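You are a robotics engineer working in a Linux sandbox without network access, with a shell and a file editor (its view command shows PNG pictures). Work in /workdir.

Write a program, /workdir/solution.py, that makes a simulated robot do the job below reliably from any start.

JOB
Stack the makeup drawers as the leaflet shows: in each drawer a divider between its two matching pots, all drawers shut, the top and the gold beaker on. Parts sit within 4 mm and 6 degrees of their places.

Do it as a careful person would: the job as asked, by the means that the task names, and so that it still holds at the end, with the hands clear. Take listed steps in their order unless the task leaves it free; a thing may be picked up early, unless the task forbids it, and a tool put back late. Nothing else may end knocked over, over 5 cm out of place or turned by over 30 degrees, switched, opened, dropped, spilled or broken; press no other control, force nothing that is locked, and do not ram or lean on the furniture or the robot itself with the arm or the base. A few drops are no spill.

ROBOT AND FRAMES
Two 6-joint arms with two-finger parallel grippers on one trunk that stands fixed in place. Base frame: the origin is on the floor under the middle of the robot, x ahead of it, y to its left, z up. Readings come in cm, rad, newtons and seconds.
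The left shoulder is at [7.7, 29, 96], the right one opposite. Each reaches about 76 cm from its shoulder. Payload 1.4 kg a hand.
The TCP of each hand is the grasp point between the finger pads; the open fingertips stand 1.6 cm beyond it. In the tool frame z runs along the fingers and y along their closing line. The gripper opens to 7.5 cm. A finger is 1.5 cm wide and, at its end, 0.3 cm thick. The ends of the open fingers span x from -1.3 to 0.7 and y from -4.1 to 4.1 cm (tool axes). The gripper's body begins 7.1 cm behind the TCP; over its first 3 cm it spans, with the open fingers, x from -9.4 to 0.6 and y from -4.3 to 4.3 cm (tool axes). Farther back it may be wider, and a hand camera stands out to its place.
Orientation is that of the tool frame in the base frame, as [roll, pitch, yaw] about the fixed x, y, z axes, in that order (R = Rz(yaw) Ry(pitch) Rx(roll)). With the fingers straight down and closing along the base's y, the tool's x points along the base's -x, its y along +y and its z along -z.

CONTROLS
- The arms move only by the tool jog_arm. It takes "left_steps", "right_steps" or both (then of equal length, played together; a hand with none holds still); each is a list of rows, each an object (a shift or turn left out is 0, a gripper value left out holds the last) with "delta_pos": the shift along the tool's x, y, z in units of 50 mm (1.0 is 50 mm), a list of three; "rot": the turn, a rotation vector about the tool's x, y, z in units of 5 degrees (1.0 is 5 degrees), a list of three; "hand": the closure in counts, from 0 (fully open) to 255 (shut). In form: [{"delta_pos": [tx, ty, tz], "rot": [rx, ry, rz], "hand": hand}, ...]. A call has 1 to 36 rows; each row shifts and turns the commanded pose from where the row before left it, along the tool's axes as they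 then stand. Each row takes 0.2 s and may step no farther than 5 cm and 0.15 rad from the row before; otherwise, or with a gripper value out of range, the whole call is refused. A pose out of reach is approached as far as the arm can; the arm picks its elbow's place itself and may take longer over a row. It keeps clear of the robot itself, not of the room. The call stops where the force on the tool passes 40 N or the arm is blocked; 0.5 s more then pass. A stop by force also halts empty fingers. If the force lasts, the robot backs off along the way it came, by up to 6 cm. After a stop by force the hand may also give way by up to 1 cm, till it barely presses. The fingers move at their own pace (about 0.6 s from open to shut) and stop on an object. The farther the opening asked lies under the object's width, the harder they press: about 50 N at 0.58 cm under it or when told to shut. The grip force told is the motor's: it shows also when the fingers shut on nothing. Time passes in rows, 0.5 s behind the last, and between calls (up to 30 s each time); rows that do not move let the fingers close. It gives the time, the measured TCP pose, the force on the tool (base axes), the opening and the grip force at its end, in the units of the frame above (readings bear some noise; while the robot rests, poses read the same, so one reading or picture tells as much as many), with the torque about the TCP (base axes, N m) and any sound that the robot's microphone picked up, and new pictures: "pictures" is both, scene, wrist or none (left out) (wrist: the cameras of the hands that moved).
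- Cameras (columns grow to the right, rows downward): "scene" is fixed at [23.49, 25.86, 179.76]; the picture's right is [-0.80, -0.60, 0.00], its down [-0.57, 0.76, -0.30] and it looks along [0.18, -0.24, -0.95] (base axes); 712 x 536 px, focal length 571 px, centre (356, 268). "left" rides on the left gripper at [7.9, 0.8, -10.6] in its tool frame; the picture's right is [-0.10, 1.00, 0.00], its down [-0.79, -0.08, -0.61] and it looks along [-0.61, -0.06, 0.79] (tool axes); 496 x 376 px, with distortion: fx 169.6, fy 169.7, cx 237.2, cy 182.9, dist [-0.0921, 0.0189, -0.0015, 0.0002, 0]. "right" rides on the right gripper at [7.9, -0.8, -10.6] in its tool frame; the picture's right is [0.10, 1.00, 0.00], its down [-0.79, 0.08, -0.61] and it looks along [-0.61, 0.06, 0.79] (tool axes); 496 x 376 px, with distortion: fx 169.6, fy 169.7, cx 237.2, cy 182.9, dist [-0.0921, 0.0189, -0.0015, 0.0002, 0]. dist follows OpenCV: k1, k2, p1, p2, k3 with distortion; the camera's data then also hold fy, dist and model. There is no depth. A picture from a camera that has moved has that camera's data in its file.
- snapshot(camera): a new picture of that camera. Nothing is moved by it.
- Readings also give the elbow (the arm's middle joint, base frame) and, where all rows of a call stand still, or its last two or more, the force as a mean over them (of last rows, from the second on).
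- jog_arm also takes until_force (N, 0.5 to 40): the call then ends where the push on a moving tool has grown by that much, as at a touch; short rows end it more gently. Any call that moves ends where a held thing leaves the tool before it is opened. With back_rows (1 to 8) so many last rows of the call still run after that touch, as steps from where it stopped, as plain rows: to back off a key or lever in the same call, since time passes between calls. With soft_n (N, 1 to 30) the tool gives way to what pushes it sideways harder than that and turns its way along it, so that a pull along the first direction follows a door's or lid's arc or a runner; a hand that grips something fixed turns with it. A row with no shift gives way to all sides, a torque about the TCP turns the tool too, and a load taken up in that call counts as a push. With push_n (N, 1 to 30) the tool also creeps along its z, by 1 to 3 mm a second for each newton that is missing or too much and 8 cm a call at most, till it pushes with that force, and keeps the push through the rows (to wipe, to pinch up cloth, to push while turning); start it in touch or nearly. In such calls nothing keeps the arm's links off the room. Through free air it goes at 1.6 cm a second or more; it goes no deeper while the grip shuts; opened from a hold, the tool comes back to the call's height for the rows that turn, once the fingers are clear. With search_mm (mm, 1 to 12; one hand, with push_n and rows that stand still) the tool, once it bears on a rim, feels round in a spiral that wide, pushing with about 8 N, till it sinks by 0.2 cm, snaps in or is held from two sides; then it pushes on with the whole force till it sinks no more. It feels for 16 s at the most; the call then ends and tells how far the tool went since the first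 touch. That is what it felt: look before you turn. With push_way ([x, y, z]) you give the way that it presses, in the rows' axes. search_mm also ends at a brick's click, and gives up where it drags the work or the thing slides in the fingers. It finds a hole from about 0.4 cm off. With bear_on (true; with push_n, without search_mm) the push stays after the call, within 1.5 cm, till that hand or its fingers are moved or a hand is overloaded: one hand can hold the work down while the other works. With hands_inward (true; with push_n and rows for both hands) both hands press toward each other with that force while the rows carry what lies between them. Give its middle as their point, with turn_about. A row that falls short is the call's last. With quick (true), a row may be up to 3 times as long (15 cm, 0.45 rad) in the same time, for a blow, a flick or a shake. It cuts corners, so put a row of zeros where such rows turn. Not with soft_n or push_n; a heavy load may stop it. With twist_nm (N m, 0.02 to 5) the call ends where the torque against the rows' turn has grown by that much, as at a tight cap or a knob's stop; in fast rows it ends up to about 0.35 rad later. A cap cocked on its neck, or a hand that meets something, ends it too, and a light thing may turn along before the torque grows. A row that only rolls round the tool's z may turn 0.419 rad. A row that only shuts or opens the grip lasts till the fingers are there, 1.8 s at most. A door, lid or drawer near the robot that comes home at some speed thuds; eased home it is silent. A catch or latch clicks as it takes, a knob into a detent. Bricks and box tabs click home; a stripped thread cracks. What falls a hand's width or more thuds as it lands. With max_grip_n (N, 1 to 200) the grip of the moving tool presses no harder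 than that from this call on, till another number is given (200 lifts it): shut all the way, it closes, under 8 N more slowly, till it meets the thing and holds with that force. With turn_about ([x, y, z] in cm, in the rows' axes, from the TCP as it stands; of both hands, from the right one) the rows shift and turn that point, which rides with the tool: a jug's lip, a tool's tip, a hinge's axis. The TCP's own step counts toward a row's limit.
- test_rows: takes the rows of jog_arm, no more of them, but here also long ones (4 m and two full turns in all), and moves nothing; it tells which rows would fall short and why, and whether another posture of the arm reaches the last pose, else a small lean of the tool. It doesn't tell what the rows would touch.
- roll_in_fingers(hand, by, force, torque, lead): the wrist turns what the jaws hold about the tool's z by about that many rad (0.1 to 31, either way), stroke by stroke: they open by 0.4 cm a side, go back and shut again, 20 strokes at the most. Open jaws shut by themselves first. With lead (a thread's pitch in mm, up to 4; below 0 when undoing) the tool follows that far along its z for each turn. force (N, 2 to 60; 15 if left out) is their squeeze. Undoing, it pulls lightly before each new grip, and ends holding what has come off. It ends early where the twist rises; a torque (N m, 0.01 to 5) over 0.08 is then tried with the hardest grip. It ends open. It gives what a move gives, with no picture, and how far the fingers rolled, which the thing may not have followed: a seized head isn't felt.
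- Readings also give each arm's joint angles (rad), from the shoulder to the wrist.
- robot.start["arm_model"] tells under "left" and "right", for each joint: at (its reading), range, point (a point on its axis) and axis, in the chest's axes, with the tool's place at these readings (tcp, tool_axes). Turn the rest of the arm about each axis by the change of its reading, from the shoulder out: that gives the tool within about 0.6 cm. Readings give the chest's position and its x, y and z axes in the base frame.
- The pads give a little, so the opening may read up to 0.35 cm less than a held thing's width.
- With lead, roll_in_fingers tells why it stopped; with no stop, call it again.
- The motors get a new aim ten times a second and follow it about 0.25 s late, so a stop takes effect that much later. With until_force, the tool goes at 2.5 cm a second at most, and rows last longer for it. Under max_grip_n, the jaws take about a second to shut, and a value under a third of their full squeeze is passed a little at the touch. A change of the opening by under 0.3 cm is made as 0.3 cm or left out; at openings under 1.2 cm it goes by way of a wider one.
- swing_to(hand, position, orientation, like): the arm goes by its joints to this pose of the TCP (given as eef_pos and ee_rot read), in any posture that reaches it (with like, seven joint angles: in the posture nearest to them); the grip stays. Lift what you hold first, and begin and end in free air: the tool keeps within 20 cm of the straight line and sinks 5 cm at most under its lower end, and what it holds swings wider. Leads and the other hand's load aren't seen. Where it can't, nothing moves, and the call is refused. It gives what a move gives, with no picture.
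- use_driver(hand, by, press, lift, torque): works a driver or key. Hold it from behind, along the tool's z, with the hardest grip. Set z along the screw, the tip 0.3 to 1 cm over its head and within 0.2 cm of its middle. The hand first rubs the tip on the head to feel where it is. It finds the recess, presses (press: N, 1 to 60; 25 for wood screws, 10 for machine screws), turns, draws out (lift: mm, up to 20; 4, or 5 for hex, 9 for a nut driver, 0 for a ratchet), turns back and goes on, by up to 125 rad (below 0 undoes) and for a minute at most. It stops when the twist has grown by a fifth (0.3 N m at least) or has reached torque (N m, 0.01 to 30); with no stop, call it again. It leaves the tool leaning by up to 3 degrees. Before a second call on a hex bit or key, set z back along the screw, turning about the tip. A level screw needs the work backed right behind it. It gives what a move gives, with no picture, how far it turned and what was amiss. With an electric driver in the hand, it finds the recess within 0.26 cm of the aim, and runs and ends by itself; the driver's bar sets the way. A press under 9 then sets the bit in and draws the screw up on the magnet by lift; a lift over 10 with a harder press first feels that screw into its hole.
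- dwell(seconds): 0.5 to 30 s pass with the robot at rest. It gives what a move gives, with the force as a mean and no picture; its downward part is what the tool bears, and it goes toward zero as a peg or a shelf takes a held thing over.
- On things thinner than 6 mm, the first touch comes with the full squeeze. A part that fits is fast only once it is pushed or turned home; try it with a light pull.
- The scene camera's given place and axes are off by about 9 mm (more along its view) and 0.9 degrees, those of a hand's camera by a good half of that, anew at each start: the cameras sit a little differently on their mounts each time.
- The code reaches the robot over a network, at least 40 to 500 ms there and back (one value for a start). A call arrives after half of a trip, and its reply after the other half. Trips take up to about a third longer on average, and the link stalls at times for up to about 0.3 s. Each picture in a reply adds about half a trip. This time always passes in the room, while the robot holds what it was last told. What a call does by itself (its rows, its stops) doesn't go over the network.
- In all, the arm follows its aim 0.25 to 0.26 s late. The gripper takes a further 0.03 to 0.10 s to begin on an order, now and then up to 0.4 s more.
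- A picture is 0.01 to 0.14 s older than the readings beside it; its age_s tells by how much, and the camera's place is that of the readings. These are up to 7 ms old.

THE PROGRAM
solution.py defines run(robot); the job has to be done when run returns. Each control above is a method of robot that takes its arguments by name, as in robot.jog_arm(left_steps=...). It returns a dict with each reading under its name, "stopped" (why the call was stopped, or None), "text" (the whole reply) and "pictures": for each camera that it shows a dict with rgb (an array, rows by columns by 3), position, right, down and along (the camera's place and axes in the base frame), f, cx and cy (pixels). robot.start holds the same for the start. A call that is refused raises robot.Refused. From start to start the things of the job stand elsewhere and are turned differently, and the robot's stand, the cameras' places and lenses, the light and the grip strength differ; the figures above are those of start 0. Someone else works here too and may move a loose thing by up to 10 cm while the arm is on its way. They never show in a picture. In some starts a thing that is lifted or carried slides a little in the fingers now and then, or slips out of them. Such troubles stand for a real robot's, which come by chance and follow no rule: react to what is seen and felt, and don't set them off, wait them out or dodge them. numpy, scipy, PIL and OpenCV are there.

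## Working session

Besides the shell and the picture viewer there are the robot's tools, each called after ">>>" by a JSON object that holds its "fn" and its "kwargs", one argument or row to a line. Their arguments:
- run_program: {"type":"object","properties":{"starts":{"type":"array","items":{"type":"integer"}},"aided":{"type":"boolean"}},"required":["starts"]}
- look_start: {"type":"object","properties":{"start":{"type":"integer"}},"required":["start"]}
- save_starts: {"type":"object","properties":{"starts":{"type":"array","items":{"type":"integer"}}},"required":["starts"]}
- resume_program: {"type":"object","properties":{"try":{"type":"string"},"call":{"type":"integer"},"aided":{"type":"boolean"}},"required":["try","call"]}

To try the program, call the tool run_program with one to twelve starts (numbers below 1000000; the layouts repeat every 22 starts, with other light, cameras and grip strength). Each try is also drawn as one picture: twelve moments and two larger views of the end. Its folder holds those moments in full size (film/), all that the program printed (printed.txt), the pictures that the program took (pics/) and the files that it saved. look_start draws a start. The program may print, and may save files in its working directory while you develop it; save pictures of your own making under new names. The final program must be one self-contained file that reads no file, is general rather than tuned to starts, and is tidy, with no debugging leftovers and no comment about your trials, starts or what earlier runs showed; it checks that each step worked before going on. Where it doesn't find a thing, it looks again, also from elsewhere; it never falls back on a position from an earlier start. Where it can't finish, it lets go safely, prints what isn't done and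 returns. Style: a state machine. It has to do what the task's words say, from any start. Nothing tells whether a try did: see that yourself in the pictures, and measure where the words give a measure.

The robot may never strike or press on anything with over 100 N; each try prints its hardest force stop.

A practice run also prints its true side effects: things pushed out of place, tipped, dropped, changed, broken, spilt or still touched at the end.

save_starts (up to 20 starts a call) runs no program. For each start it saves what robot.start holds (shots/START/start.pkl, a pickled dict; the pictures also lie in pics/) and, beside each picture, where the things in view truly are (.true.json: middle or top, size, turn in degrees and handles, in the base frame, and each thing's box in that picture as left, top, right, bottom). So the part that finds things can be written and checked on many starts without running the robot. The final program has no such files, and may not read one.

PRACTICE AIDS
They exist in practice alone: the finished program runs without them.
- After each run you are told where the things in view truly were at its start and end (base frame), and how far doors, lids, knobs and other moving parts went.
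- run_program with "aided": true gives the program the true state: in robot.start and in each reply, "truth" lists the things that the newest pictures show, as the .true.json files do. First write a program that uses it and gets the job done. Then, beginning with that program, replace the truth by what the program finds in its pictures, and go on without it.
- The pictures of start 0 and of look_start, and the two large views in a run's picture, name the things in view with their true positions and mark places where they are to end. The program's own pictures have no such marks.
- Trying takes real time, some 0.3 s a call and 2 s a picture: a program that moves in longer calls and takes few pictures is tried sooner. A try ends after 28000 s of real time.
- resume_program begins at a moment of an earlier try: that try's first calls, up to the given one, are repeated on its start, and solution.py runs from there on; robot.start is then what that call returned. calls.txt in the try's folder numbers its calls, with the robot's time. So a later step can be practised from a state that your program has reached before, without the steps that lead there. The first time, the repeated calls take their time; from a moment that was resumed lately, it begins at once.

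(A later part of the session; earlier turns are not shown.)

```bash
cd /workdir; sed -n 420,450p src/f_job.py; cat src/d_world.py
```

```text
        part, arm.held = arm.held, None
        try:
            arm.play(line(arm.aim, raised(arm.aim, MAT_TOP - 1 - part.pose[2, 3]), 0.5), until_force=6)
        except Stopped:
            pass
        part.forget()
        arm.grip(self.plan.width + 1.1)
        self.rise(arm, 5)
        return self.finish

    def finish(self):
        if self.busy:
            self.park(self.busy)
        return self.report

    def report(self):
        undone = [str(step) for step in self.steps if not step.done]
        if undone:
            print('Not done:', ', '.join(undone))


def run(robot):
    job = Job(robot)
    job.run(job.survey)

# ---------------------------------------------------------------------------------- what is where

DRAWER_COLOURS = ('yellow', 'blue', 'pink')
TABLE_GRID = np.stack(np.meshgrid(np.arange(12, 80, 0.5), np.arange(-66, 66, 0.5), MAT_TOP), -1).reshape(-1, 3)
GRID_SHAPE = (264, 136)
MAT_SIZE = np.array([34, 88])
ARM_REACH = 70
SLIDE = spread((0.05, 0.01, 0.05), np.array([0.1, 0.6, 0.1]))
GOOD_MATCH = 0.22
SURE_MATCH = 0.3
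CLEAR_MATCH = 0.42
NEAR = 36
KNOB_AND_SIDES = np.array([patch(np.r_[-0.25, 0, 0.25] + x, (-5.2, -5, -4.8), 1.65) for x in (0, -1.3, 1.3)])
DRAWN_OUT = np.diag(spread((0, 0.8, 0), 0) ** 2)
MODEL_ERROR = np.diag(spread(0.015, 0.1) ** 2)


class Part:
    """A part of the job. Its pose is kept relative to its holder: an arm, the tower's base or the room."""

    def __init__(self, kind, colour, estimate):
        self.kind, self.colour, self.shape, self.estimate = kind, colour, SHAPES[kind], estimate
        self.name = f'{colour} {kind}'
        self.patches = [(colour if name == 'own' else name, points) for name, points in self.shape.patches.items()]
        self.slot = estimate.add(np.zeros(6))
        self.holder = self.rest = None
        self.facing = self.merit = 0.0
        self.seated, self.mirages = False, []

    @property
    def found(self):
        return self.rest is not None

    @property
    def loose(self):
        return not self.holder and not self.seated

    @property
    def doubtful(self):
        """Whether it is loose, and no near picture shows it clearly."""
        return self.loose and self.merit < CLEAR_MATCH

    @property
    def relative(self):
        return self.rest @ from_twist(self.estimate.mean[self.slot])

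    @property
    def pose(self):
        return self.locate()[0]

    def locate(self):
        T, jacobian = self.holder.locate() if self.holder else (np.eye(4), np.zeros((6, len(self.estimate.mean))))
        T = T @ self.relative
        jacobian[:, self.slot] = adjoint(T)
        return T, jacobian

    def put(self, T, sd, holder=None):
        self.holder, self.rest = holder, inverse(holder.locate()[0]) @ T if holder else T
        self.estimate.reset(self.slot, sd)

    def forget(self):
        self.holder, self.rest, self.merit = None, None, 0.0

    def doubt(self, sd, frame=np.eye(4)):
        """Allows for an unseen move, with standard deviations in a frame on the part."""
        self.estimate.fade(self.slot, 1, adjoint(frame) @ np.diag(np.square(sd)) @ adjoint(frame).T)

    def relabel(self, angle):
        """Turns the part's own axes about its upright."""
        self.rest = self.rest @ pose(spin(Z, angle))
        self.estimate.remap(self.slot, adjoint(pose(spin(Z, -angle))))

    def turn_round(self):
        self.facing *= -1
        self.relabel(np.pi)


class World:
    """The parts, and how pictures improve what is known of them and of the cameras."""

    def __init__(self, robot):
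        self.robot, self.estimate = robot, Filter()
        self.arms = [Arm(robot, side, self.estimate) for side in ('left', 'right')]
        self.scene_slot = self.estimate.add(spread((0.9, 0.9, 1.5), 0.9))
        self.scene_told = View(robot.start['pictures']['scene']).told
        self.mat_rays = np.zeros((0, 3))
        kinds = [('base', 'wood'), ('top', 'wood'), ('frame', 'wood'), ('frame', 'wood')]
        kinds += [('drawer', colour) for colour in DRAWER_COLOURS] + [('beaker', 'gold')]
        kinds += [('pot', colour) for colour in DRAWER_COLOURS * 2] + [('rack', 'black')] + [('divider', 'white')] * 3
        self.parts = [Part(kind, colour, self.estimate) for kind, colour in kinds]
        self.base, self.rack = self.parts[0], self.parts[-4]

    def known(self):
        return [part for part in self.parts if part.found]

    def scene_camera(self):
        T = self.scene_told @ from_twist(self.estimate.mean[self.scene_slot])
        return T, self.estimate.jacobian(self.scene_slot, adjoint(T))

    # The mat

    def mat(self):
        """The pose and the size of as much of the mat as has been seen."""
        eye = self.scene_camera()[0]
        rays = self.mat_rays @ eye[:3, :3].T
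        rim = eye[:2, 3] + rays[:, :2] * (MAT_TOP - eye[2, 3]) / rays[:, 2:]
        middle, size, angle = cv2.minAreaRect(rim.astype(np.float32)) if len(rim) else ((45, 0), (0, 0), 0)
        quarters = round(angle / 90)
        return pose(spin(Z, (angle - 90 * quarters) * DEG), (*middle, 0)), np.roll(size, quarters)

    def find_mat(self, view, eye, reach=np.inf):
        """Adds to the mat's outline while that is too small. It is kept as rays of the scene camera."""
        if (self.mat()[1] > 0.97 * MAT_SIZE).all():
            return
        local = carry(inverse(eye), TABLE_GRID)
        green = view.shows(local) & view.has_colour('green', local) & (length(local) < reach)
        green = cv2.morphologyEx(green.reshape(GRID_SHAPE).astype(np.uint8), cv2.MORPH_OPEN, np.ones((3, 3)))
        _, labels, stats, _ = cv2.connectedComponentsWithStats(green)
        pieces = [i for i in range(1, len(stats)) if stats[i, 4] > max(0.05 * stats[1:, 4].max(), 200)]
        points = TABLE_GRID[np.isin(labels, pieces).ravel() & self.near_mat(TABLE_GRID, 3)]
        if len(points):
            rim = points[cv2.convexHull(points[:, :2].astype(np.float32), returnPoints=False).ravel()]
            self.mat_rays = np.vstack([self.mat_rays, carry(inverse(self.scene_camera()[0]), rim)])

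    def on_mat(self, shape, T, margin):
        """Whether the whole foot of a shape stands on the mat, for one pose or for each of many."""
        mat, size = self.mat()
        return (np.abs(carry(inverse(mat) @ T, shape.foot)[..., :2]) < size / 2 - margin).all((-1, -2))

    def near_mat(self, points, margin):
        """Which points lie within a margin of the mat, or of where the unseen rest of it may be."""
        mat, size = self.mat()
        return (np.abs(carry(inverse(mat), points)[:, :2]) < np.maximum(size, MAT_SIZE) - size / 2 + margin).all(1)

    def lay(self, part, T, sd, turn_sd):
        """Notes a part as standing near T: level if it is all on the mat, else perhaps over the mat's edge."""
        level = self.on_mat(part.shape, T, 0.3)
        racked = self.rack.found and (np.abs((inverse(self.rack.pose) @ T)[:2, 3]) < (5, 1.5)).all()
        foot = MAT_TOP + 0.4 * (racked and part.kind == 'divider') - 0.3 * (not level)
        height, tilt = (0.04, 0.25) if level else (0.3, 4)
        part.put(pose(spin(Z, yaw_of(T)), (*T[:2, 3], foot)), spread((sd, sd, height), np.r_[tilt, tilt, turn_sd]))

    # Following parts by their edges

    def in_sight(self, view, eye, part, T, points=None):
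        """Which of a part's points, by default those on its edges, a camera can see if the part stands at T."""
        shape, viewpoint = part.shape, (inverse(T) @ eye)[:3, 3]
        points, seen = (shape.points, shape.edges_from(viewpoint)) if points is None else (points, True)
        seen = seen & view.shows(carry(inverse(eye) @ T, points)) & ~shape.hides(points, viewpoint, -0.02)
        for other in self.known():
            if other is not part and seen.any():
                back = inverse(other.pose)
                if length((back @ T)[:3, 3]) < 24:
                    seen[seen] = ~other.shape.hides(carry(back @ T, points[seen]), (back @ eye)[:3, 3], 0.03)
        return seen

    def colour_share(self, view, eye, part, T):
        """How far the part shows the colours that it should have. Its own colour counts the most."""
        result = 1.0
        for (colour, points), least in zip(part.patches, (0.25,) if part.holder else (0.25, 0.45)):
            rays = (inverse(T) @ eye)[:3, 3] - points
            points = points[self.in_sight(view, eye, part, T, points + 0.05 * Z) & (rays[:, 2] > 0.3 * length(rays))]
            if len(points) > 2:
                share = view.has_colour(colour, carry(inverse(eye) @ T, points)).mean()
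                result *= min(1, least + 1.5 * (1 - least) * share)
        return result

    def relation(self, camera, part):
        """The part's pose in the camera's frame, with the Jacobian and covariance of its twist."""
        (eye, eye_jacobian), (T, jacobian) = camera(), part.locate()
        jacobian = adjoint(inverse(T)) @ (jacobian - eye_jacobian)
        return inverse(eye) @ T, jacobian, self.estimate.spread_of(jacobian) + MODEL_ERROR

    def fit(self, view, eye, part, T, cov, glimpse=False):
        """Looks for the part near the pose T. Returns its twist from there, the covariance and a merit.

        Returns None if too little of it is in sight. A glimpse counts on request, if it matches well.
        """
        shape, relative = part.shape, inverse(eye) @ T
        fewest = FEWEST_POINTS if glimpse else shape.fewest
        seen = self.in_sight(view, eye, part, T)
        if seen.sum() < fewest:
            return None
        twist = view.seek(relative, shape.points[seen], shape.directions[seen], cov)
        if length(twist) > 0.2:
            seen = self.in_sight(view, eye, part, T @ from_twist(twist))
        if seen.sum() < fewest:
            return None
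        points, directions = shape.points[seen], shape.directions[seen]
        twist, after = view.refine(relative, points, directions, cov, twist)
        relative = relative @ from_twist(twist)
        points, directions = carry(relative, points), directions @ relative[:3, :3].T
        merit = view.edge_score(points, view.edge_bins(points, directions), EDGE_BLURS[-1])
        merit *= self.colour_share(view, eye, part, eye @ relative)
        return (twist, after, merit) if seen.sum() >= shape.fewest or merit > SURE_MATCH else None

    def knob_evidence(self, view, eye, part, T):
        """From -1 to 1, how clearly a drawer at T shows a brass knob that stands out. 0 if that place is hidden."""
        if not self.in_sight(view, eye, part, T, np.vstack(KNOB_AND_SIDES[1:]) - 0.3 * Z).all():
            return 0
        points = carry(inverse(eye) @ T, KNOB_AND_SIDES)
        knob, *sides = (view.tints(group).mean(0) for group in points)
        contrast = length(sides - knob).min()
        return np.clip((contrast - 0.13) / 0.1, -1, float(view.has_colour('brass', points[0]).any()))

    def front_evidence(self, view, eye, part, T, merit):
        """How much a picture speaks for the part standing at T, and not the other way round."""
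        reverse = T @ pose(spin(Z, np.pi))
        if part.kind == 'drawer':
            knobs = self.knob_evidence(view, eye, part, T) - self.knob_evidence(view, eye, part, reverse)
            return 0.2 * knobs * (merit > SURE_MATCH)
        result = self.fit(view, eye, part, reverse, np.diag(spread(0.1, 1) ** 2))
        return merit - result[2] if result and max(merit, result[2]) > SURE_MATCH else 0

    def follow(self, view, camera, part):
        """Improves the estimates by one part in one picture. Returns how well it matched, None if not in sight."""
        _, jacobian, cov = self.relation(camera, part)
        result = self.fit(view, camera()[0], part, part.pose, cov, glimpse=True)
        if result is None:
            return None
        twist, after, merit = result
        if part.shape.turns == 1 and part.loose and part.facing < 0.5:
            part.facing += self.front_evidence(view, camera()[0], part, part.pose @ from_twist(twist), merit)
            if part.facing < -0.05:
                part.turn_round()
                return self.follow(view, camera, part)
        if merit > GOOD_MATCH:
            self.estimate.absorb(jacobian, cov, twist, after)
        part.merit = max(merit, part.merit - 0.1) if merit > GOOD_MATCH else merit
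        return merit

    def align(self, view, camera):
        """Roughly corrects a camera's pose by all standing parts at once."""
        eye = camera()[0]
        sight = [(part, self.in_sight(view, eye, part, part.pose)) for part in self.known()
                 if not isinstance(part.holder, Arm) and length(part.pose[:3, 3] - eye[:3, 3]) < 48]
        if sum(seen.sum() for _, seen in sight) < 100:
            return
        anchor = max(sight, key=lambda pair: pair[1].sum())[0]
        relative, jacobian, cov = self.relation(camera, anchor)
        if np.trace(cov[:3, :3]) < 0.45 ** 2:
            return
        moves = [(inverse(anchor.pose) @ part.pose, part.shape, seen) for part, seen in sight]
        points = np.vstack([carry(T, shape.points[seen]) for T, shape, seen in moves])
        directions = np.vstack([shape.directions[seen] @ T[:3, :3].T for T, shape, seen in moves])
        twist = view.seek(relative, points, directions, cov)
        after = np.linalg.inv(np.linalg.inv(cov) + np.diag(spread(0.25, 0.8) ** -2))
        self.estimate.absorb(jacobian, cov, twist, after)

    def hand_view(self, arm, reply):
        """The picture of an arm's camera, with the gripper left out."""
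        view = View(reply['pictures'][arm.side])
        to_eye = inverse(arm.camera()[0]) @ arm.tool
        for piece in (FINGER[:2], FINGER[1:]):
            for finger in fingers(piece.reshape(-1, 3), arm.opening):
                view.cover(carry(to_eye, finger))
        view.cover(carry(to_eye, np.array([(x, y, z) for x, y in oblong(3.2, 6.2, (-2.2, 0)) for z in (-5.4, -16)])))
        return view

    def find_fingers(self, arm, reply):
        """Measures where the camera sits on the gripper by the outline of the open fingers."""
        view = View(reply['pictures'][arm.side])
        share = np.linspace(0.03, 0.97, 14)[:, None, None]
        starts, ends = FINGER[[0, 0, 1, 1], [1, 3, 1, 3]], FINGER[[1, 1, 2, 2], [1, 3, 1, 3]]
        points = fingers((starts + (ends - starts) * share).reshape(-1, 3), arm.opening).reshape(-1, 3)
        directions = fingers(np.tile(ends - starts, (len(share), 1)), 0).reshape(-1, 3)
        directions /= length(directions)[:, None]
        (eye, eye_jacobian), (tool, jacobian) = arm.camera(), arm.locate()
        jacobian = adjoint(inverse(tool)) @ (jacobian - eye_jacobian)
        cov, relative = self.estimate.spread_of(jacobian) + np.diag(spread(0.04, 0.01) ** 2), inverse(eye) @ tool
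        twist, after = view.refine(relative, points, directions, cov, view.seek(relative, points, directions, cov))
        self.estimate.absorb(jacobian, cov, twist, after)

    def observe(self, view, camera):
        """Follows all parts that a picture shows, the nearest first. Returns how well each matched."""
        self.align(view, camera)
        eye = camera()[0][:3, 3]
        near = sorted(self.known(), key=lambda part: length(part.pose[:3, 3] - eye) - part.shape.size[0])
        merits = {part: self.follow(view, camera, part) for part in near if length(part.pose[:3, 3] - eye) < NEAR}
        self.drop_doubles()
        return merits

    def drop_doubles(self):
        """Forgets the less certain of two loose parts that are thought to be in one place."""
        loose = sorted((part for part in self.known() if part.loose), key=lambda part: part.merit)
        for weak, strong in itertools.combinations(loose, 2):
            if weak.found and weak.colour == strong.colour and length((weak.pose - strong.pose)[:3, 3]) < 3:
                weak.forget()

    def look(self, arm, reply):
        """Takes in the picture that came with a move. Returns it, and how well each part matched."""
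        view, held = self.hand_view(arm, reply), arm.held
        if held:
            held.doubt(SLIDE, inverse(held.relative))
        if held and held.kind == 'divider':
            self.check_divider(view, arm.camera()[0], held)
        merits = self.observe(view, arm.camera)
        if held and held.kind != 'divider' and (merits[held] or 0) < SURE_MATCH:
            held.doubt(10 * SLIDE, inverse(held.relative))
            merits[held] = self.follow(view, arm.camera, held)
        for part, merit in merits.items():
            if part.kind == 'drawer' and part.seated and merit is not None and merit < CLEAR_MATCH:
                self.check_drawer(view, arm.camera, part, merit)
        return view, merits

    def check_divider(self, view, eye, divider):
        """A held divider is seen edge-on. Notes it as having slid, if its near end stops short or runs on."""
        relative = inverse(eye) @ divider.pose
        tip, drops = np.sign(inverse(relative)[1, 3]) * 3.58 * Y, np.arange(-1.3, 1.5, 0.03)
        tints = view.tints(carry(relative, tip - np.outer(drops, Z)))
        change = length(tints - np.median(tints[:10], axis=0))
        contrast = change[np.argmax(change > 0.1):][:12].max()
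        drop = drops[np.argmax(change > contrast / 2)]
        if contrast > 0.22 and abs(drop) > 0.3 and self.in_sight(view, eye, divider, divider.pose, [tip] - 0.3 * Z):
            slopes = view.pixel_jacobian(relative, tip[None])[0, :, 1:3]
            slopes = slopes[:, 1] @ slopes
            weights = slopes * np.square([0.1, 0.35])
            divider.rest = divider.rest @ shift(0, *-drop * slopes[1] * weights / (weights @ slopes))

    def check_drawer(self, view, camera, drawer, merit):
        """Notes a seated drawer as having slid, if a picture from above matches clearly better that way."""
        eye, T = camera()[0], drawer.pose
        if (eye - T)[2, 3] > 0.75 * length((eye - T)[:3, 3]):
            result = self.fit(view, eye, drawer, T, self.relation(camera, drawer)[2] + DRAWN_OUT)
            if result and abs(result[0][1]) > 0.3 and result[2] > max(merit + 0.12, CLEAR_MATCH):
                drawer.put(T @ shift(y=result[0][1]), spread((0.03, 0.05, 0.02), 0.2), self.base)

    # Finding parts anywhere on the table

    def free_places(self, view, eye, part):
        """The places on the table that show the part's colour and are not taken by another part."""
        tops = carry(inverse(eye), TABLE_GRID + part.shape.patches['own'][0, 2] * Z)
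        coloured = (view.shows(tops) & view.has_colour(part.colour, tops)).reshape(GRID_SHAPE).astype(np.float32)
        near = cv2.blur(coloured, (5, 5)).ravel() > (0.12 if part.kind == 'divider' else 0.4)
        places = TABLE_GRID[near & (length(tops) < 0.22 * view.focal[0] + 15)]
        places = places[np.min([length((places - arm.linkage.foot)[:, :2]) for arm in self.arms], 0) < ARM_REACH]
        # Black and white are too common around the mat to be looked for there.
        places = places[self.near_mat(places, -2 if part.colour in ('black', 'white') else 14)]
        far = length(places - eye[:3, 3]) > NEAR
        free = ~far | (length(places[:, None] - np.reshape(part.mirages, (-1, 3))) > 3).all(1)
        for other in self.known():
            if other is part or isinstance(other.holder, Arm) or {other.kind, part.kind} == {'rack', 'divider'}:
                continue
            beside = (np.abs(carry(inverse(other.pose), places)[:, :2]) > other.shape.size[:2] + 0.8).any(1)
            # Parts of one colour look alike from afar, so a near picture may take one for another.
            free &= beside | ~far & (other.doubtful and other.colour == part.colour and other.kind != part.kind)
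        return places[free]

    def free_slots(self, part):
        slots = [self.rack.pose @ shift(x, 0, 0.4) for x in RACK_SLOTS if self.rack.found and part.kind == 'divider']
        others = [other for other in self.known() if other.kind == 'divider' and other is not part]
        return [T for T in slots if all(length((other.pose - T)[:3, 3]) > 1.5 for other in others)]

    def guesses(self, view, eye, part):
        """The few poses on the table at which the picture looks most like the part."""
        shape, to_eye, places = part.shape, inverse(eye), self.free_places(view, eye, part)
        yaws = np.arange(0, 360 / shape.turns, 360 if shape.turns == ROUND else 7.5) * DEG
        poses = pose(spin(Z, yaws)[:, None], places).reshape(-1, 4, 4)
        shares = [view.has_colour(colour, carry(to_eye @ poses, points)).mean(-1) for colour, points in part.patches]
        order = np.argsort(-sum(shares))
        order = order[shares[0][order] > 0.5][:8000]
        poses, share = poses[order], sum(shares)[order]
        upper = np.flatnonzero(shape.points[:, 2] >= shape.patches['own'][0, 2] - 0.01)
        upper = upper[::len(upper) // 70 + 1]
        points = carry(to_eye @ poses, shape.points[upper])
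        bins = view.edge_bins(points, shape.directions[upper] @ np.swapaxes((to_eye @ poses)[:, :3, :3], 1, 2))
        poses = poses[np.argsort(-view.edge_score(points, bins, 2.5) - 0.4 * share)]
        best = []
        while len(poses) and len(best) < 8:
            best.append(poses[0])
            poses = poses[(length(poses[:, :3, 3] - poses[0, :3, 3]) > 2) | (poses[:, :3, 0] @ poses[0, :3, 0] < 0.8)]
        return best

    def best_match(self, view, eye, part, guesses):
        results = [(0, None)]
        for T in guesses:
            tilt = 1 if self.on_mat(part.shape, T, 0.3) else 4
            result = self.fit(view, eye, part, T, np.diag(spread((0.35, 0.35, 0.6), np.r_[tilt, tilt, 4]) ** 2))
            if result:
                results.append((result[2], T @ from_twist(result[0])))
        return max(results, key=lambda result: result[0])

    def search(self, view, camera, part, anywhere=False):
        """Searches a picture for a part. Notes it where it matches better than where it was thought to be.

        Dividers are looked for in the rack, and anywhere else only on request.
        """
        eye, least = camera()[0], max(CLEAR_MATCH, part.merit + 0.05) if part.found else SURE_MATCH
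        if part is self.rack and not any(other.kind == 'divider' for other in self.known()):
            part.shape = SHAPES['rack']
        guesses = self.free_slots(part) if part.kind == 'divider' else self.guesses(view, eye, part)
        merit, T = self.best_match(view, eye, part, guesses)
        if merit < least and part.kind == 'divider' and anywhere:
            least = max(least, CLEAR_MATCH)
            merit, T = self.best_match(view, eye, part, self.guesses(view, eye, part))
        if part is self.rack:
            part.shape = SHAPES['bare rack']
        seen = merit >= least and self.in_sight(view, eye, part, T)
        if np.sum(seen) < FEWEST_POINTS:
            return False
        self.lay(part, T, 2.5, 10)
        relative, jacobian, cov = self.relation(camera, part)
        self.estimate.absorb(jacobian, cov, *view.refine(relative, part.shape.points[seen], part.shape.directions[seen],
                                                         cov, to_twist(inverse(part.pose) @ T)))
        # What was seen only from afar still has to be seen from near.
        part.merit = min(merit, 0.36 if length(T[:3, 3] - eye[:3, 3]) > NEAR else 1)
        part.facing = 0.5 * self.front_evidence(view, eye, part, T, merit) if part.shape.turns == 1 else 0.0
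        if part.facing < 0:
            part.turn_round()
        self.drop_doubles()
        return part.found
```

```bash
cd /workdir; cat src/e_plan.py
```

```text
# ---------------------------------------------------------------------------------- planning

def on_the_mat(xs, ys):
    """Poses on the mat (places x yaws)."""
    places = np.array(list(itertools.product(xs, ys, [MAT_TOP])))
    return pose(spin(Z, np.arange(0, 360, 15) * DEG), places[:, None])


def facing_down(place, yaw, tilt):
    """A tool pose with the fingers down, tilted away from the camera's side and turned, both in degrees."""
    return pose(spin(Z, yaw * DEG) @ spin(Y, -tilt * DEG) @ FINGERS_DOWN, place)


TILTS = np.array([-12, 0, 10, 19, 28, 37, 46, 55]) * DEG
WEDGE = 19 * DEG
PICK_LIFT = 5.5
SPOTS = on_the_mat(np.arange(28, 62, 2.5), np.arange(-45, 50, 2.5))
SITES = on_the_mat(np.arange(30, 56, 1.5), np.arange(-20, 22, 2))
LOOKOUTS = np.array([facing_down(place, yaw, tilt) for *place, yaw, tilt in itertools.product(
    range(26, 60, 6), range(-48, 49, 8), (91, 98), range(-50, 51, 25), (12, 30))])
GLANCES = np.array(list(itertools.product(range(-12, 13, 4), range(-12, 13, 4), (2, 6))))


class Grips:
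    """Ways to hold a kind of part: tool poses in the part's frame, each with its width and a cost.

    A hold is the point of the part's top that is gripped, the side that the camera is on in degrees,
    the width and the depth of the grip, and its cost. Each is tried with the tool tilted in its plane.
    """

    def __init__(self, kind, holds, squeeze):
        grips = []
        for (top, heading, width, depth, cost), tilt in itertools.product(holds, TILTS):
            rotation = spin(Z, heading * DEG - np.pi) @ spin(Y, -tilt) @ FINGERS_DOWN
            on_pad = np.array([-0.15, 0, 1.65]) - 0.6 * depth * np.array([np.sin(WEDGE), 0, np.cos(WEDGE)])
            tool = pose(rotation, top - 0.4 * depth * Z - rotation @ on_pad)
            if SHAPES[kind].depth_in(carry(tool, hand_points(width + 0.6)), 0.22).max() < 0:
                grips.append((tool, width, cost + ((tilt - 14 * DEG) / (22 * DEG)) ** 2))
        self.poses, self.widths, self.costs = map(np.array, zip(*grips))
        self.squeeze = squeeze


def frame_holds(top, side_cost):
    return ([((0, 3.95, top), heading, 0.6, 2.8, 0) for heading in (0, 180)]
            + [((x, 3.95, top), heading, 0.6, 2.8, 2.5) for x, heading in ((3.5, 0), (-3.5, 180))]
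            + [((x, y, top), heading, 1.2, 2.8, side_cost) for x in (-6.5, 6.5)
               for y, heading in ((0.4, 90), (-0.4, -90))])


def round_holds(top, width, depth):
    return [((0, 0, top), heading, width, depth, 0.3 + 0.3 * np.sin(heading * DEG)) for heading in range(0, 360, 15)]


GRIPS = {kind: Grips(kind, holds, squeeze) for kind, squeeze, holds in (
    ('base', 60, frame_holds(PLINTH + LEVEL, 1.5)),
    ('frame', 45, frame_holds(LEVEL, 0.3)),
    ('drawer', 40, [((x, y, 3.6), heading, 0.26, 2.3, 0.7 * ((x > 0) == (heading == 0)))
                    for x in (-2.7, 2.7) for y in (-3.75, 3.75) for heading in (0, 180)]
     + [((x, 0, 3.6), heading, 0.26, 2.3, 0.3) for x in (-5.65, 5.65) for heading in (90, -90)]),
    ('top', 40, [((0, 0, 3.8), heading, 0.55, 1.8, 0) for heading in (90, -90)]
     + [((0, 0, 3.8), heading, 5.9, 1.8, 7) for heading in (0, 180)]),
    ('divider', 40, [((0, 0, 3.1), heading, 0.4, 1.6, cost) for heading, cost in ((90, 2.5), (-90, 0))]),
    ('pot', 25, round_holds(2.7, 3.8, 1.6)),
    ('beaker', 20, round_holds(7.0, 4.3, 2.5)))}

# How far a seated part may seem to be beside its place and above it.
LEEWAYS = {'drawer': (0.3, 0.7), 'divider': (0.55, 0.8), 'pot': (0.25, 0.8), 'beaker': (0.3, 0.3)}


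class Step:
    """One part of the leaflet: its seat on the part below, and the height at which it first meets that part."""

    def __init__(self, kind, colour, support=None, seat=np.eye(4), mouth=0.0):
        self.kind, self.name, self.support, self.seat, self.mouth = kind, f'{colour} {kind}', support, seat, mouth
        self.in_tower = support.in_tower @ seat if support else seat
        self.landing = shift(y=-0.4 * (kind == 'drawer'))
        self.hover = mouth + (2.8 if kind in LEEWAYS else 2)
        self.leeway, self.headroom = LEEWAYS.get(kind, (0.4, 0.45))
        self.put_down_cost = 25 if kind == 'divider' else 6
        self.part = None

    def __str__(self):
        return f'{self.name} at {self.in_tower[2, 3]:.0f} cm'

    @property
    def done(self):
        return self.part is not None and self.part.seated

    def ways_in(self, misses):
        """Lists of offsets from the seat that lead from just above the mouth to inside it."""
        if self.kind == 'drawer':
            return [self.dipping(end, 5.78, 5 * DEG, 0.1, 0) for end in (X, -X)]
        if self.kind == 'divider':
            # A held divider's length is seen poorly, so each new try starts somewhere else along it.
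            return [self.dipping(Y, 3.55, 4 * DEG, 0.04, (0, -0.25, 0.2)[misses % 3])]
        return [raised(self.landing, np.array([self.mouth + 0.8, max(self.mouth - 1.3, -0.4)]))]

    def dipping(self, end, half, angle, play, aside):
        """One end dips in and slides up to the wall, which then guides the other end in."""
        tilted = pose(spin(np.cross(Z, end), angle), half * np.sin(angle) * Z)
        stages = ((tilted, aside - play - 0.14, 0.55), (tilted, aside - play - 0.14, -0.5),
                  (tilted, aside + play + 0.14, -0.5), (np.eye(4), play + 0.08, -0.7), (np.eye(4), 0, -1.3))
        return np.array([self.landing @ pose(place=along * end + (self.mouth + up) * Z) @ T for T, along, up in stages])


def leaflet():
    steps = [Step('base', 'wood')]
    frame, foot = steps[0], PLINTH
    for colour in DRAWER_COLOURS:
        drawer = Step('drawer', colour, frame, shift(0, -0.32, foot + FRAME_FLOOR), LEVEL - FRAME_FLOOR)
        steps += [drawer, Step('divider', 'white', drawer, shift(z=DRAWER_FLOOR), 3.3)]
        steps += [Step('pot', colour, drawer, shift(x, 0, DRAWER_FLOOR), 3.3) for x in (-2.88, 2.88)]
        kind = 'top' if colour == DRAWER_COLOURS[-1] else 'frame'
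        frame, foot = Step(kind, 'wood', frame, shift(z=foot + LEVEL), 0.8), 0
        steps.append(frame)
    return steps + [Step('beaker', 'gold', frame, shift(-3.3, 0, 0.6), 0.7)]


class Transfer:
    """A plan for one arm to take a part with one grip, to its seat or to a spot on the mat."""

    def __init__(self, cost, arm, part, grip, relabel, spot=None):
        grips = GRIPS[part.kind]
        self.cost, self.arm, self.part, self.relabel, self.spot = cost, arm, part, relabel, spot
        self.origin = None
        self.grip, self.width, self.squeeze = grips.poses[grip], grips.widths[grip], grips.squeeze


def overlap(points, obstacles, margin):
    """How far each set of points would have to rise to clear the obstacles, given as (shape, pose)."""
    depths = [shape.depth_in(carry(inverse(T), points), margin).max(-1) for shape, T in obstacles]
    return np.max(depths + [MAT_TOP - points[..., 2].min(-1)], axis=0)


def cheapest(costs, count):
    """The indices of the least of the finite costs, in rising order."""
    order = np.argsort(costs, axis=None)[:min(count, np.isfinite(costs).sum())]
    return list(zip(*np.unravel_index(order, costs.shape)))


def crowding(points, obstacles):
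    """The cost of what is in the way of a hand with these points."""
    obstacles = [(shape, T) for shape, T in obstacles if length(T[:2, 3] - points[0, :2]) < 26]
    if overlap(points, obstacles, HAND_GIRTH + 0.15) > 0:
        return np.inf
    return 1.5 * sum(overlap(points, obstacles, HAND_GIRTH + margin) > -0.3 for margin in (0.5, 1.0))


def gap(shape, T, other_shape, other):
    """The free room between the outline of a shape, at one or many poses, and that of another."""
    rooms = []
    for relative, own, far in ((inverse(other) @ T, other_shape, shape), (inverse(T) @ other, shape, other_shape)):
        rooms.append(np.abs(relative[..., :2, 3]) - own.size[:2] - np.abs(relative[..., :2, :2]) @ far.size[:2])
    return np.max(rooms, axis=(0, -1))


class Planner:
    """Chooses the tower's site, the arm and grip for each part, and paths over what is on the table."""

    def __init__(self, world, steps):
        self.world, self.steps, self.site = world, steps, None
        self.blocked_spots, self.failed_picks = [], {arm: [] for arm in world.arms}
        self.seat_costs = {step: self.seat_cost(step) for step in steps}

    def seat_cost(self, step):
        """The grips' costs, infinite where the hand would meet the tower at the part's seat."""
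        grips, stand = GRIPS[step.kind], shift(z=MAT_TOP)
        tower = [(SHAPES[earlier.kind], stand @ earlier.in_tower) for earlier in self.steps[:self.steps.index(step)]]
        points = np.array([carry(stand @ step.in_tower @ grip, hand_points(width + 0.9))
                           for grip, width in zip(grips.poses, grips.widths)])
        return (grips.costs + np.where(overlap(points, tower, HAND_GIRTH + 0.3) < -0.15, 0, np.inf)
                + 1.0 * (overlap(points, tower, HAND_GIRTH + 0.6) > -0.3))

    def obstacles(self, skip):
        return [(part.shape, part.pose) for part in self.world.known() if part is not skip]

    @staticmethod
    def reach_cost(arm, tools, lift):
        slack = np.minimum(arm.angles_for(tools)[1], arm.angles_for(raised(tools, lift))[1])
        return np.where(slack > 0.06, np.square(np.clip(0.3 - slack, 0, None) / 0.16), np.inf)

    def pick_costs(self, arm, part, T, careful=True):
        """For each grip, what it costs to take the part from the pose T, and which of its like turns is best."""
        grips, angles = GRIPS[part.kind], np.arange(part.shape.turns) * 2 * np.pi / part.shape.turns
        tools = T @ pose(spin(Z, angles))[:, None] @ grips.poses
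        costs = self.reach_cost(arm, tools, PICK_LIFT) + 0.15 * arm.angles_for(tools)[0][..., 5] ** 2
        if careful:
            others, worked_out = self.obstacles(part), {}
            for index in zip(*np.nonzero(np.isfinite(costs))):
                key = tuple(tools[index][:3].round(2).ravel() + 0.0)
                if key not in worked_out:
                    points = carry(tools[index], hand_points(self.opening(part, grips.widths[index[1]])))
                    clear = overlap(points, [(part.shape, T)], 0.1) <= 0
                    worked_out[key] = crowding(points, others) if clear else np.inf
                costs[index] += worked_out[key]
            for tool in self.failed_picks[arm]:
                costs += 5 * ((length((tools - tool)[..., :3, 3]) < 4) & (tools[..., :3, 0] @ tool[:3, 0] > 0.94))
        return costs.min(0), angles[costs.argmin(0)]

    def opening(self, part, width):
        """How far the fingers open around a part: less inside the tower than on the mat."""
        return min(width + (1.1 if part.holder is self.world.base else 1.6), FULL_OPENING)

    def place_costs(self, arm, step, goals):
        costs = np.full(goals.shape[:-2] + self.seat_costs[step].shape, np.inf)
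        usable = np.isfinite(self.seat_costs[step])
        tools = goals[..., None, :, :] @ GRIPS[step.kind].poses[usable]
        costs[..., usable] = self.reach_cost(arm, tools, step.hover) + self.seat_costs[step][usable]
        return costs

    def room_at(self, part, spots):
        """The room that is left around a part at each of these poses; less than none off the mat."""
        taken = self.obstacles(part) + self.blocked_spots
        if self.site is not None and part is not self.world.base:
            taken.append((SHAPES['base'], self.site))
        room = np.min([gap(part.shape, spots, shape, T) for shape, T in taken], axis=0)
        return np.where(self.world.on_mat(part.shape, spots, 0.8), room, -1)

    def rough_cost(self, steps, parts, sites):
        """The least cost of sharing out like parts among their seats, for each site of the tower."""
        costs = {}
        for step in steps:
            places = {arm: self.place_costs(arm, step, sites @ step.in_tower) for arm in self.world.arms}
            indirect = [place.min(-1) + 1.5 * step.put_down_cost for place in places.values()]
            for part in parts:
                direct = [(place + self.pick_costs(arm, part, part.pose, not step.support)[0]).min(-1)
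                          for arm, place in places.items()]
                costs[step, part] = np.min(direct + indirect, axis=0)
        return np.min([sum(costs[pair] for pair in zip(steps, order)) for order in itertools.permutations(parts)], 0)

    def choose_site(self):
        """Puts the tower where all its parts can be brought at the least cost."""
        room = self.room_at(self.world.base, SITES)
        sites, room = SITES[room > 1.2], room[room > 1.2]
        total = 0.7 * np.clip(6 - room, 0, None) ** 2 + 3 * (1 + sites[:, 1, 0])
        for name in dict.fromkeys(step.name for step in self.steps):
            hopeful = total < total.min(initial=np.inf) + 25
            total, sites = total[hopeful], sites[hopeful]
            total = total + self.rough_cost([step for step in self.steps if step.name == name],
                                            [part for part in self.world.known() if part.name == name], sites)
        if np.isfinite(total).any():
            self.site = sites[total.argmin()]
        return self.site is not None

    def goal(self, step):
        return step.support.part.pose @ step.seat if step.support else self.site

    def transfer(self, step, parts):
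        """The cheapest way to bring one of these parts to its seat, or to where it can be gripped anew."""
        places = {arm: self.place_costs(arm, step, self.goal(step)) for arm in self.world.arms}
        picks = {(arm, part): self.pick_costs(arm, part, part.pose) for arm in self.world.arms for part in parts}
        plans = []
        for (arm, part), (pick, relabels) in picks.items():
            grip = (pick + places[arm]).argmin()
            plans.append(Transfer((pick + places[arm])[grip], arm, part, grip, relabels[grip]))
        if min(plan.cost for plan in plans) > step.put_down_cost + 2:
            plans += [self.put_down(step, arm, part, *pick, places) for (arm, part), pick in picks.items()
                      if np.isfinite(pick[0]).any()]
        later = [other for other in self.steps if other.name == step.name and other is not step and not other.done]
        rest = {part: self.rough_cost(later, [other for other in parts if other is not part], self.world.base.pose)
                for part in parts}
        best = min(plans, key=lambda plan: plan.cost + min(rest[plan.part], 99))
        return best if np.isfinite(best.cost) else None

    def put_down(self, step, arm, part, pick, relabels, places):
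        """The best spot on the mat from which a second grip can take the part on."""
        grips = GRIPS[part.kind]
        spots, room = SPOTS, self.room_at(part, SPOTS)
        free = room > 1.2

        def best_grip(hand, costs):
            usable = np.argsort(costs)[:min(24, np.isfinite(costs).sum())]
            total = np.full(room.shape + costs.shape, np.inf)
            reach = self.reach_cost(hand, spots[free][:, None] @ grips.poses[usable], PICK_LIFT)
            total[(*(index[:, None] for index in np.nonzero(free)), usable)] = reach + costs[usable]
            return total.min(-1), total.argmin(-1)

        first, grip = best_grip(arm, pick + grips.costs)
        second = np.min([best_grip(hand, costs)[0] for hand, costs in places.items()], axis=0)
        second = np.tile(second.reshape(len(spots), part.shape.turns, -1).min(1), part.shape.turns)
        way = length(spots[..., :2, 3] - part.pose[:2, 3])
        total = step.put_down_cost + first + second + 0.3 * np.clip(5 - room, 0, None) ** 2 + 0.02 * way
        best = Transfer(np.inf, arm, part, 0, 0)
        for index in cheapest(total, 200):
            if total[index] > best.cost - 1:
                break
            spot, chosen = spots[index], grip[index]
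            points = carry(spot @ grips.poses[chosen], hand_points(grips.widths[chosen] + 1.1))
            cost = total[index] + crowding(points, self.obstacles(part))
            if cost < best.cost:
                cost += min((self.pick_costs(hand, part, spot)[0] + costs).min() for hand, costs in places.items())
                cost -= second[index]
            if cost < best.cost:
                best = Transfer(cost, arm, part, chosen, relabels[chosen], spot)
        return best

    def can_seat(self, arm, step):
        """Whether the arm can bring its load to the seat, the way it lies in the fingers now."""
        tool = self.goal(step) @ inverse(arm.held.relative)
        tower = [(done.part.shape, done.part.pose) for done in self.steps if done.done]
        return (min(arm.angles_for(raised(tool, np.array([0, step.hover])))[1]) > 0.02
                and overlap(carry(tool, hand_points(arm.opening + 0.5)), tower, HAND_GIRTH) < 0.1)

    def spot_for_load(self, arm, origin):
        """A near and free spot on the mat where an arm can set down what it took from the origin."""
        spots = np.vstack([SPOTS.reshape(-1, 4, 4), [pose(spin(Z, yaw_of(origin)), (*origin[:2, 3], MAT_TOP))]])
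        room, tools = self.room_at(arm.held, spots), spots @ inverse(arm.held.relative)
        cost = (self.reach_cost(arm, tools, PICK_LIFT) + np.where(room > 0.3, 10 * (room < 1.2), np.inf)
                + 0.3 * np.clip(5 - room, 0, None) ** 2 + 0.05 * length(spots[:, :2, 3] - arm.held.pose[:2, 3]))
        options, points = cheapest(cost, 300), hand_points(arm.opening + 1.1)
        for index in options:
            cost[index] += crowding(carry(tools[index], points), self.obstacles(arm.held))
        best = min(options, key=cost.__getitem__, default=None)
        return spots[best] if best and np.isfinite(cost[best]) else None

    def lookout(self, points, weights, visited):
        """The arm and the new tool pose that show these points best from near, and which of them they show."""
        costs, shown = [], []
        for arm in self.world.arms:
            local = carry(inverse(LOOKOUTS @ arm.mount), points)
            aside, down, ahead = np.abs(local[..., 0]), local[..., 1], local[..., 2]
            past_fingers = down < ahead * np.where(aside > 0.55 * ahead, 0.3, -0.25)
            shown.append(past_fingers * (aside < 1.1 * ahead) * (down > -0.9 * ahead)
                         * np.clip((NEAR - 2 - length(local)) / 8, 0, 1))
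            places = LOOKOUTS[:, :3, 3]
            been = (length(places[:, None] - np.reshape(visited, (-1, 3))) < 8).any(1)
            costs.append(0.1 * self.reach_cost(arm, LOOKOUTS, 0) + 0.004 * length(places - arm.tool[:3, 3])
                         + np.where(been | ~shown[-1].any(1), np.inf, -shown[-1] @ weights))
        for side, index in cheapest(np.array(costs), 400):
            if overlap(carry(LOOKOUTS[index], hand_points(FULL_OPENING)), self.obstacles(None), 3) < -4:
                return self.world.arms[side], LOOKOUTS[index], shown[side][index] > 0
        return None

    def glance(self, arm, view, hover, visited):
        """A new tool pose near one over the tower, from which the camera sees much of it past the load."""
        goals, load = pose(hover[:3, :3], hover[:3, 3] + GLANCES), arm.held
        mount = inverse(arm.tool) @ arm.camera()[0]
        frame = [step.part for step in self.steps if step.done and step.kind in ('base', 'frame', 'top')][-1]
        points = carry(inverse(goals @ mount) @ frame.pose, frame.shape.points)
        to_load = inverse(load.relative) @ mount
        hidden = load.shape.hides(carry(to_load, points).reshape(-1, 3), to_load[:3, 3], 0.4).reshape(len(goals), -1)
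        shown = (view.shows(points) & ~hidden).mean(1)
        been = (length(goals[:, None, :3, 3] - np.reshape(visited, (-1, 3))) < 5).any(1)
        cost = np.where(been | (arm.angles_for(goals)[1] < 0.04), np.inf, 0.02 * length(GLANCES) - np.sqrt(shown))
        return goals[cost.argmin()] if np.isfinite(cost).any() else None

    def path(self, arm, goal, clearance=1.8):
        """Tool poses from where an arm is to a goal, carrying its load just over all that lies between."""
        start = arm.tool
        first, last = arm.linkage.solve(start)[0], arm.linkage.solve(goal)[0]
        count = int(max(np.abs(last - first).max() / 0.1, length(goal[:3, 3] - start[:3, 3]) / 2.2)) + 1
        ramp = np.r_[0, 0.1, 0.4, 0.9:count + 0.1, count + 0.4, count + 0.7, count + 0.8]
        shares = ramp / ramp[-1]
        tools = np.array([arm.linkage.forward(first + (last - first) * share)[0] for share in shares])
        tools[:, 2, 3] = start[2, 3] + (goal[2, 3] - start[2, 3]) * shares
        points = hand_points(arm.opening)
        if arm.held:
            points = np.vstack([points, carry(arm.held.relative, arm.held.shape.underside)])
        way = np.r_[0, np.cumsum(length(np.diff(carry(tools, points[::20]), axis=0)).max(-1))]
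        slopes = 0.8 * np.clip(np.abs(way - way[:, None]) - 2.5, 0, None)
        for _ in range(2):
            needed = overlap(carry(tools, points), self.obstacles(arm.held), 1.2) + clearance
            tools = arm.nearest(raised(tools, np.clip((needed - slopes).max(1), 0, None)))
        return line(start, tools[0], 1.0) + list(tools) + line(tools[-1], goal, 1.0)
```

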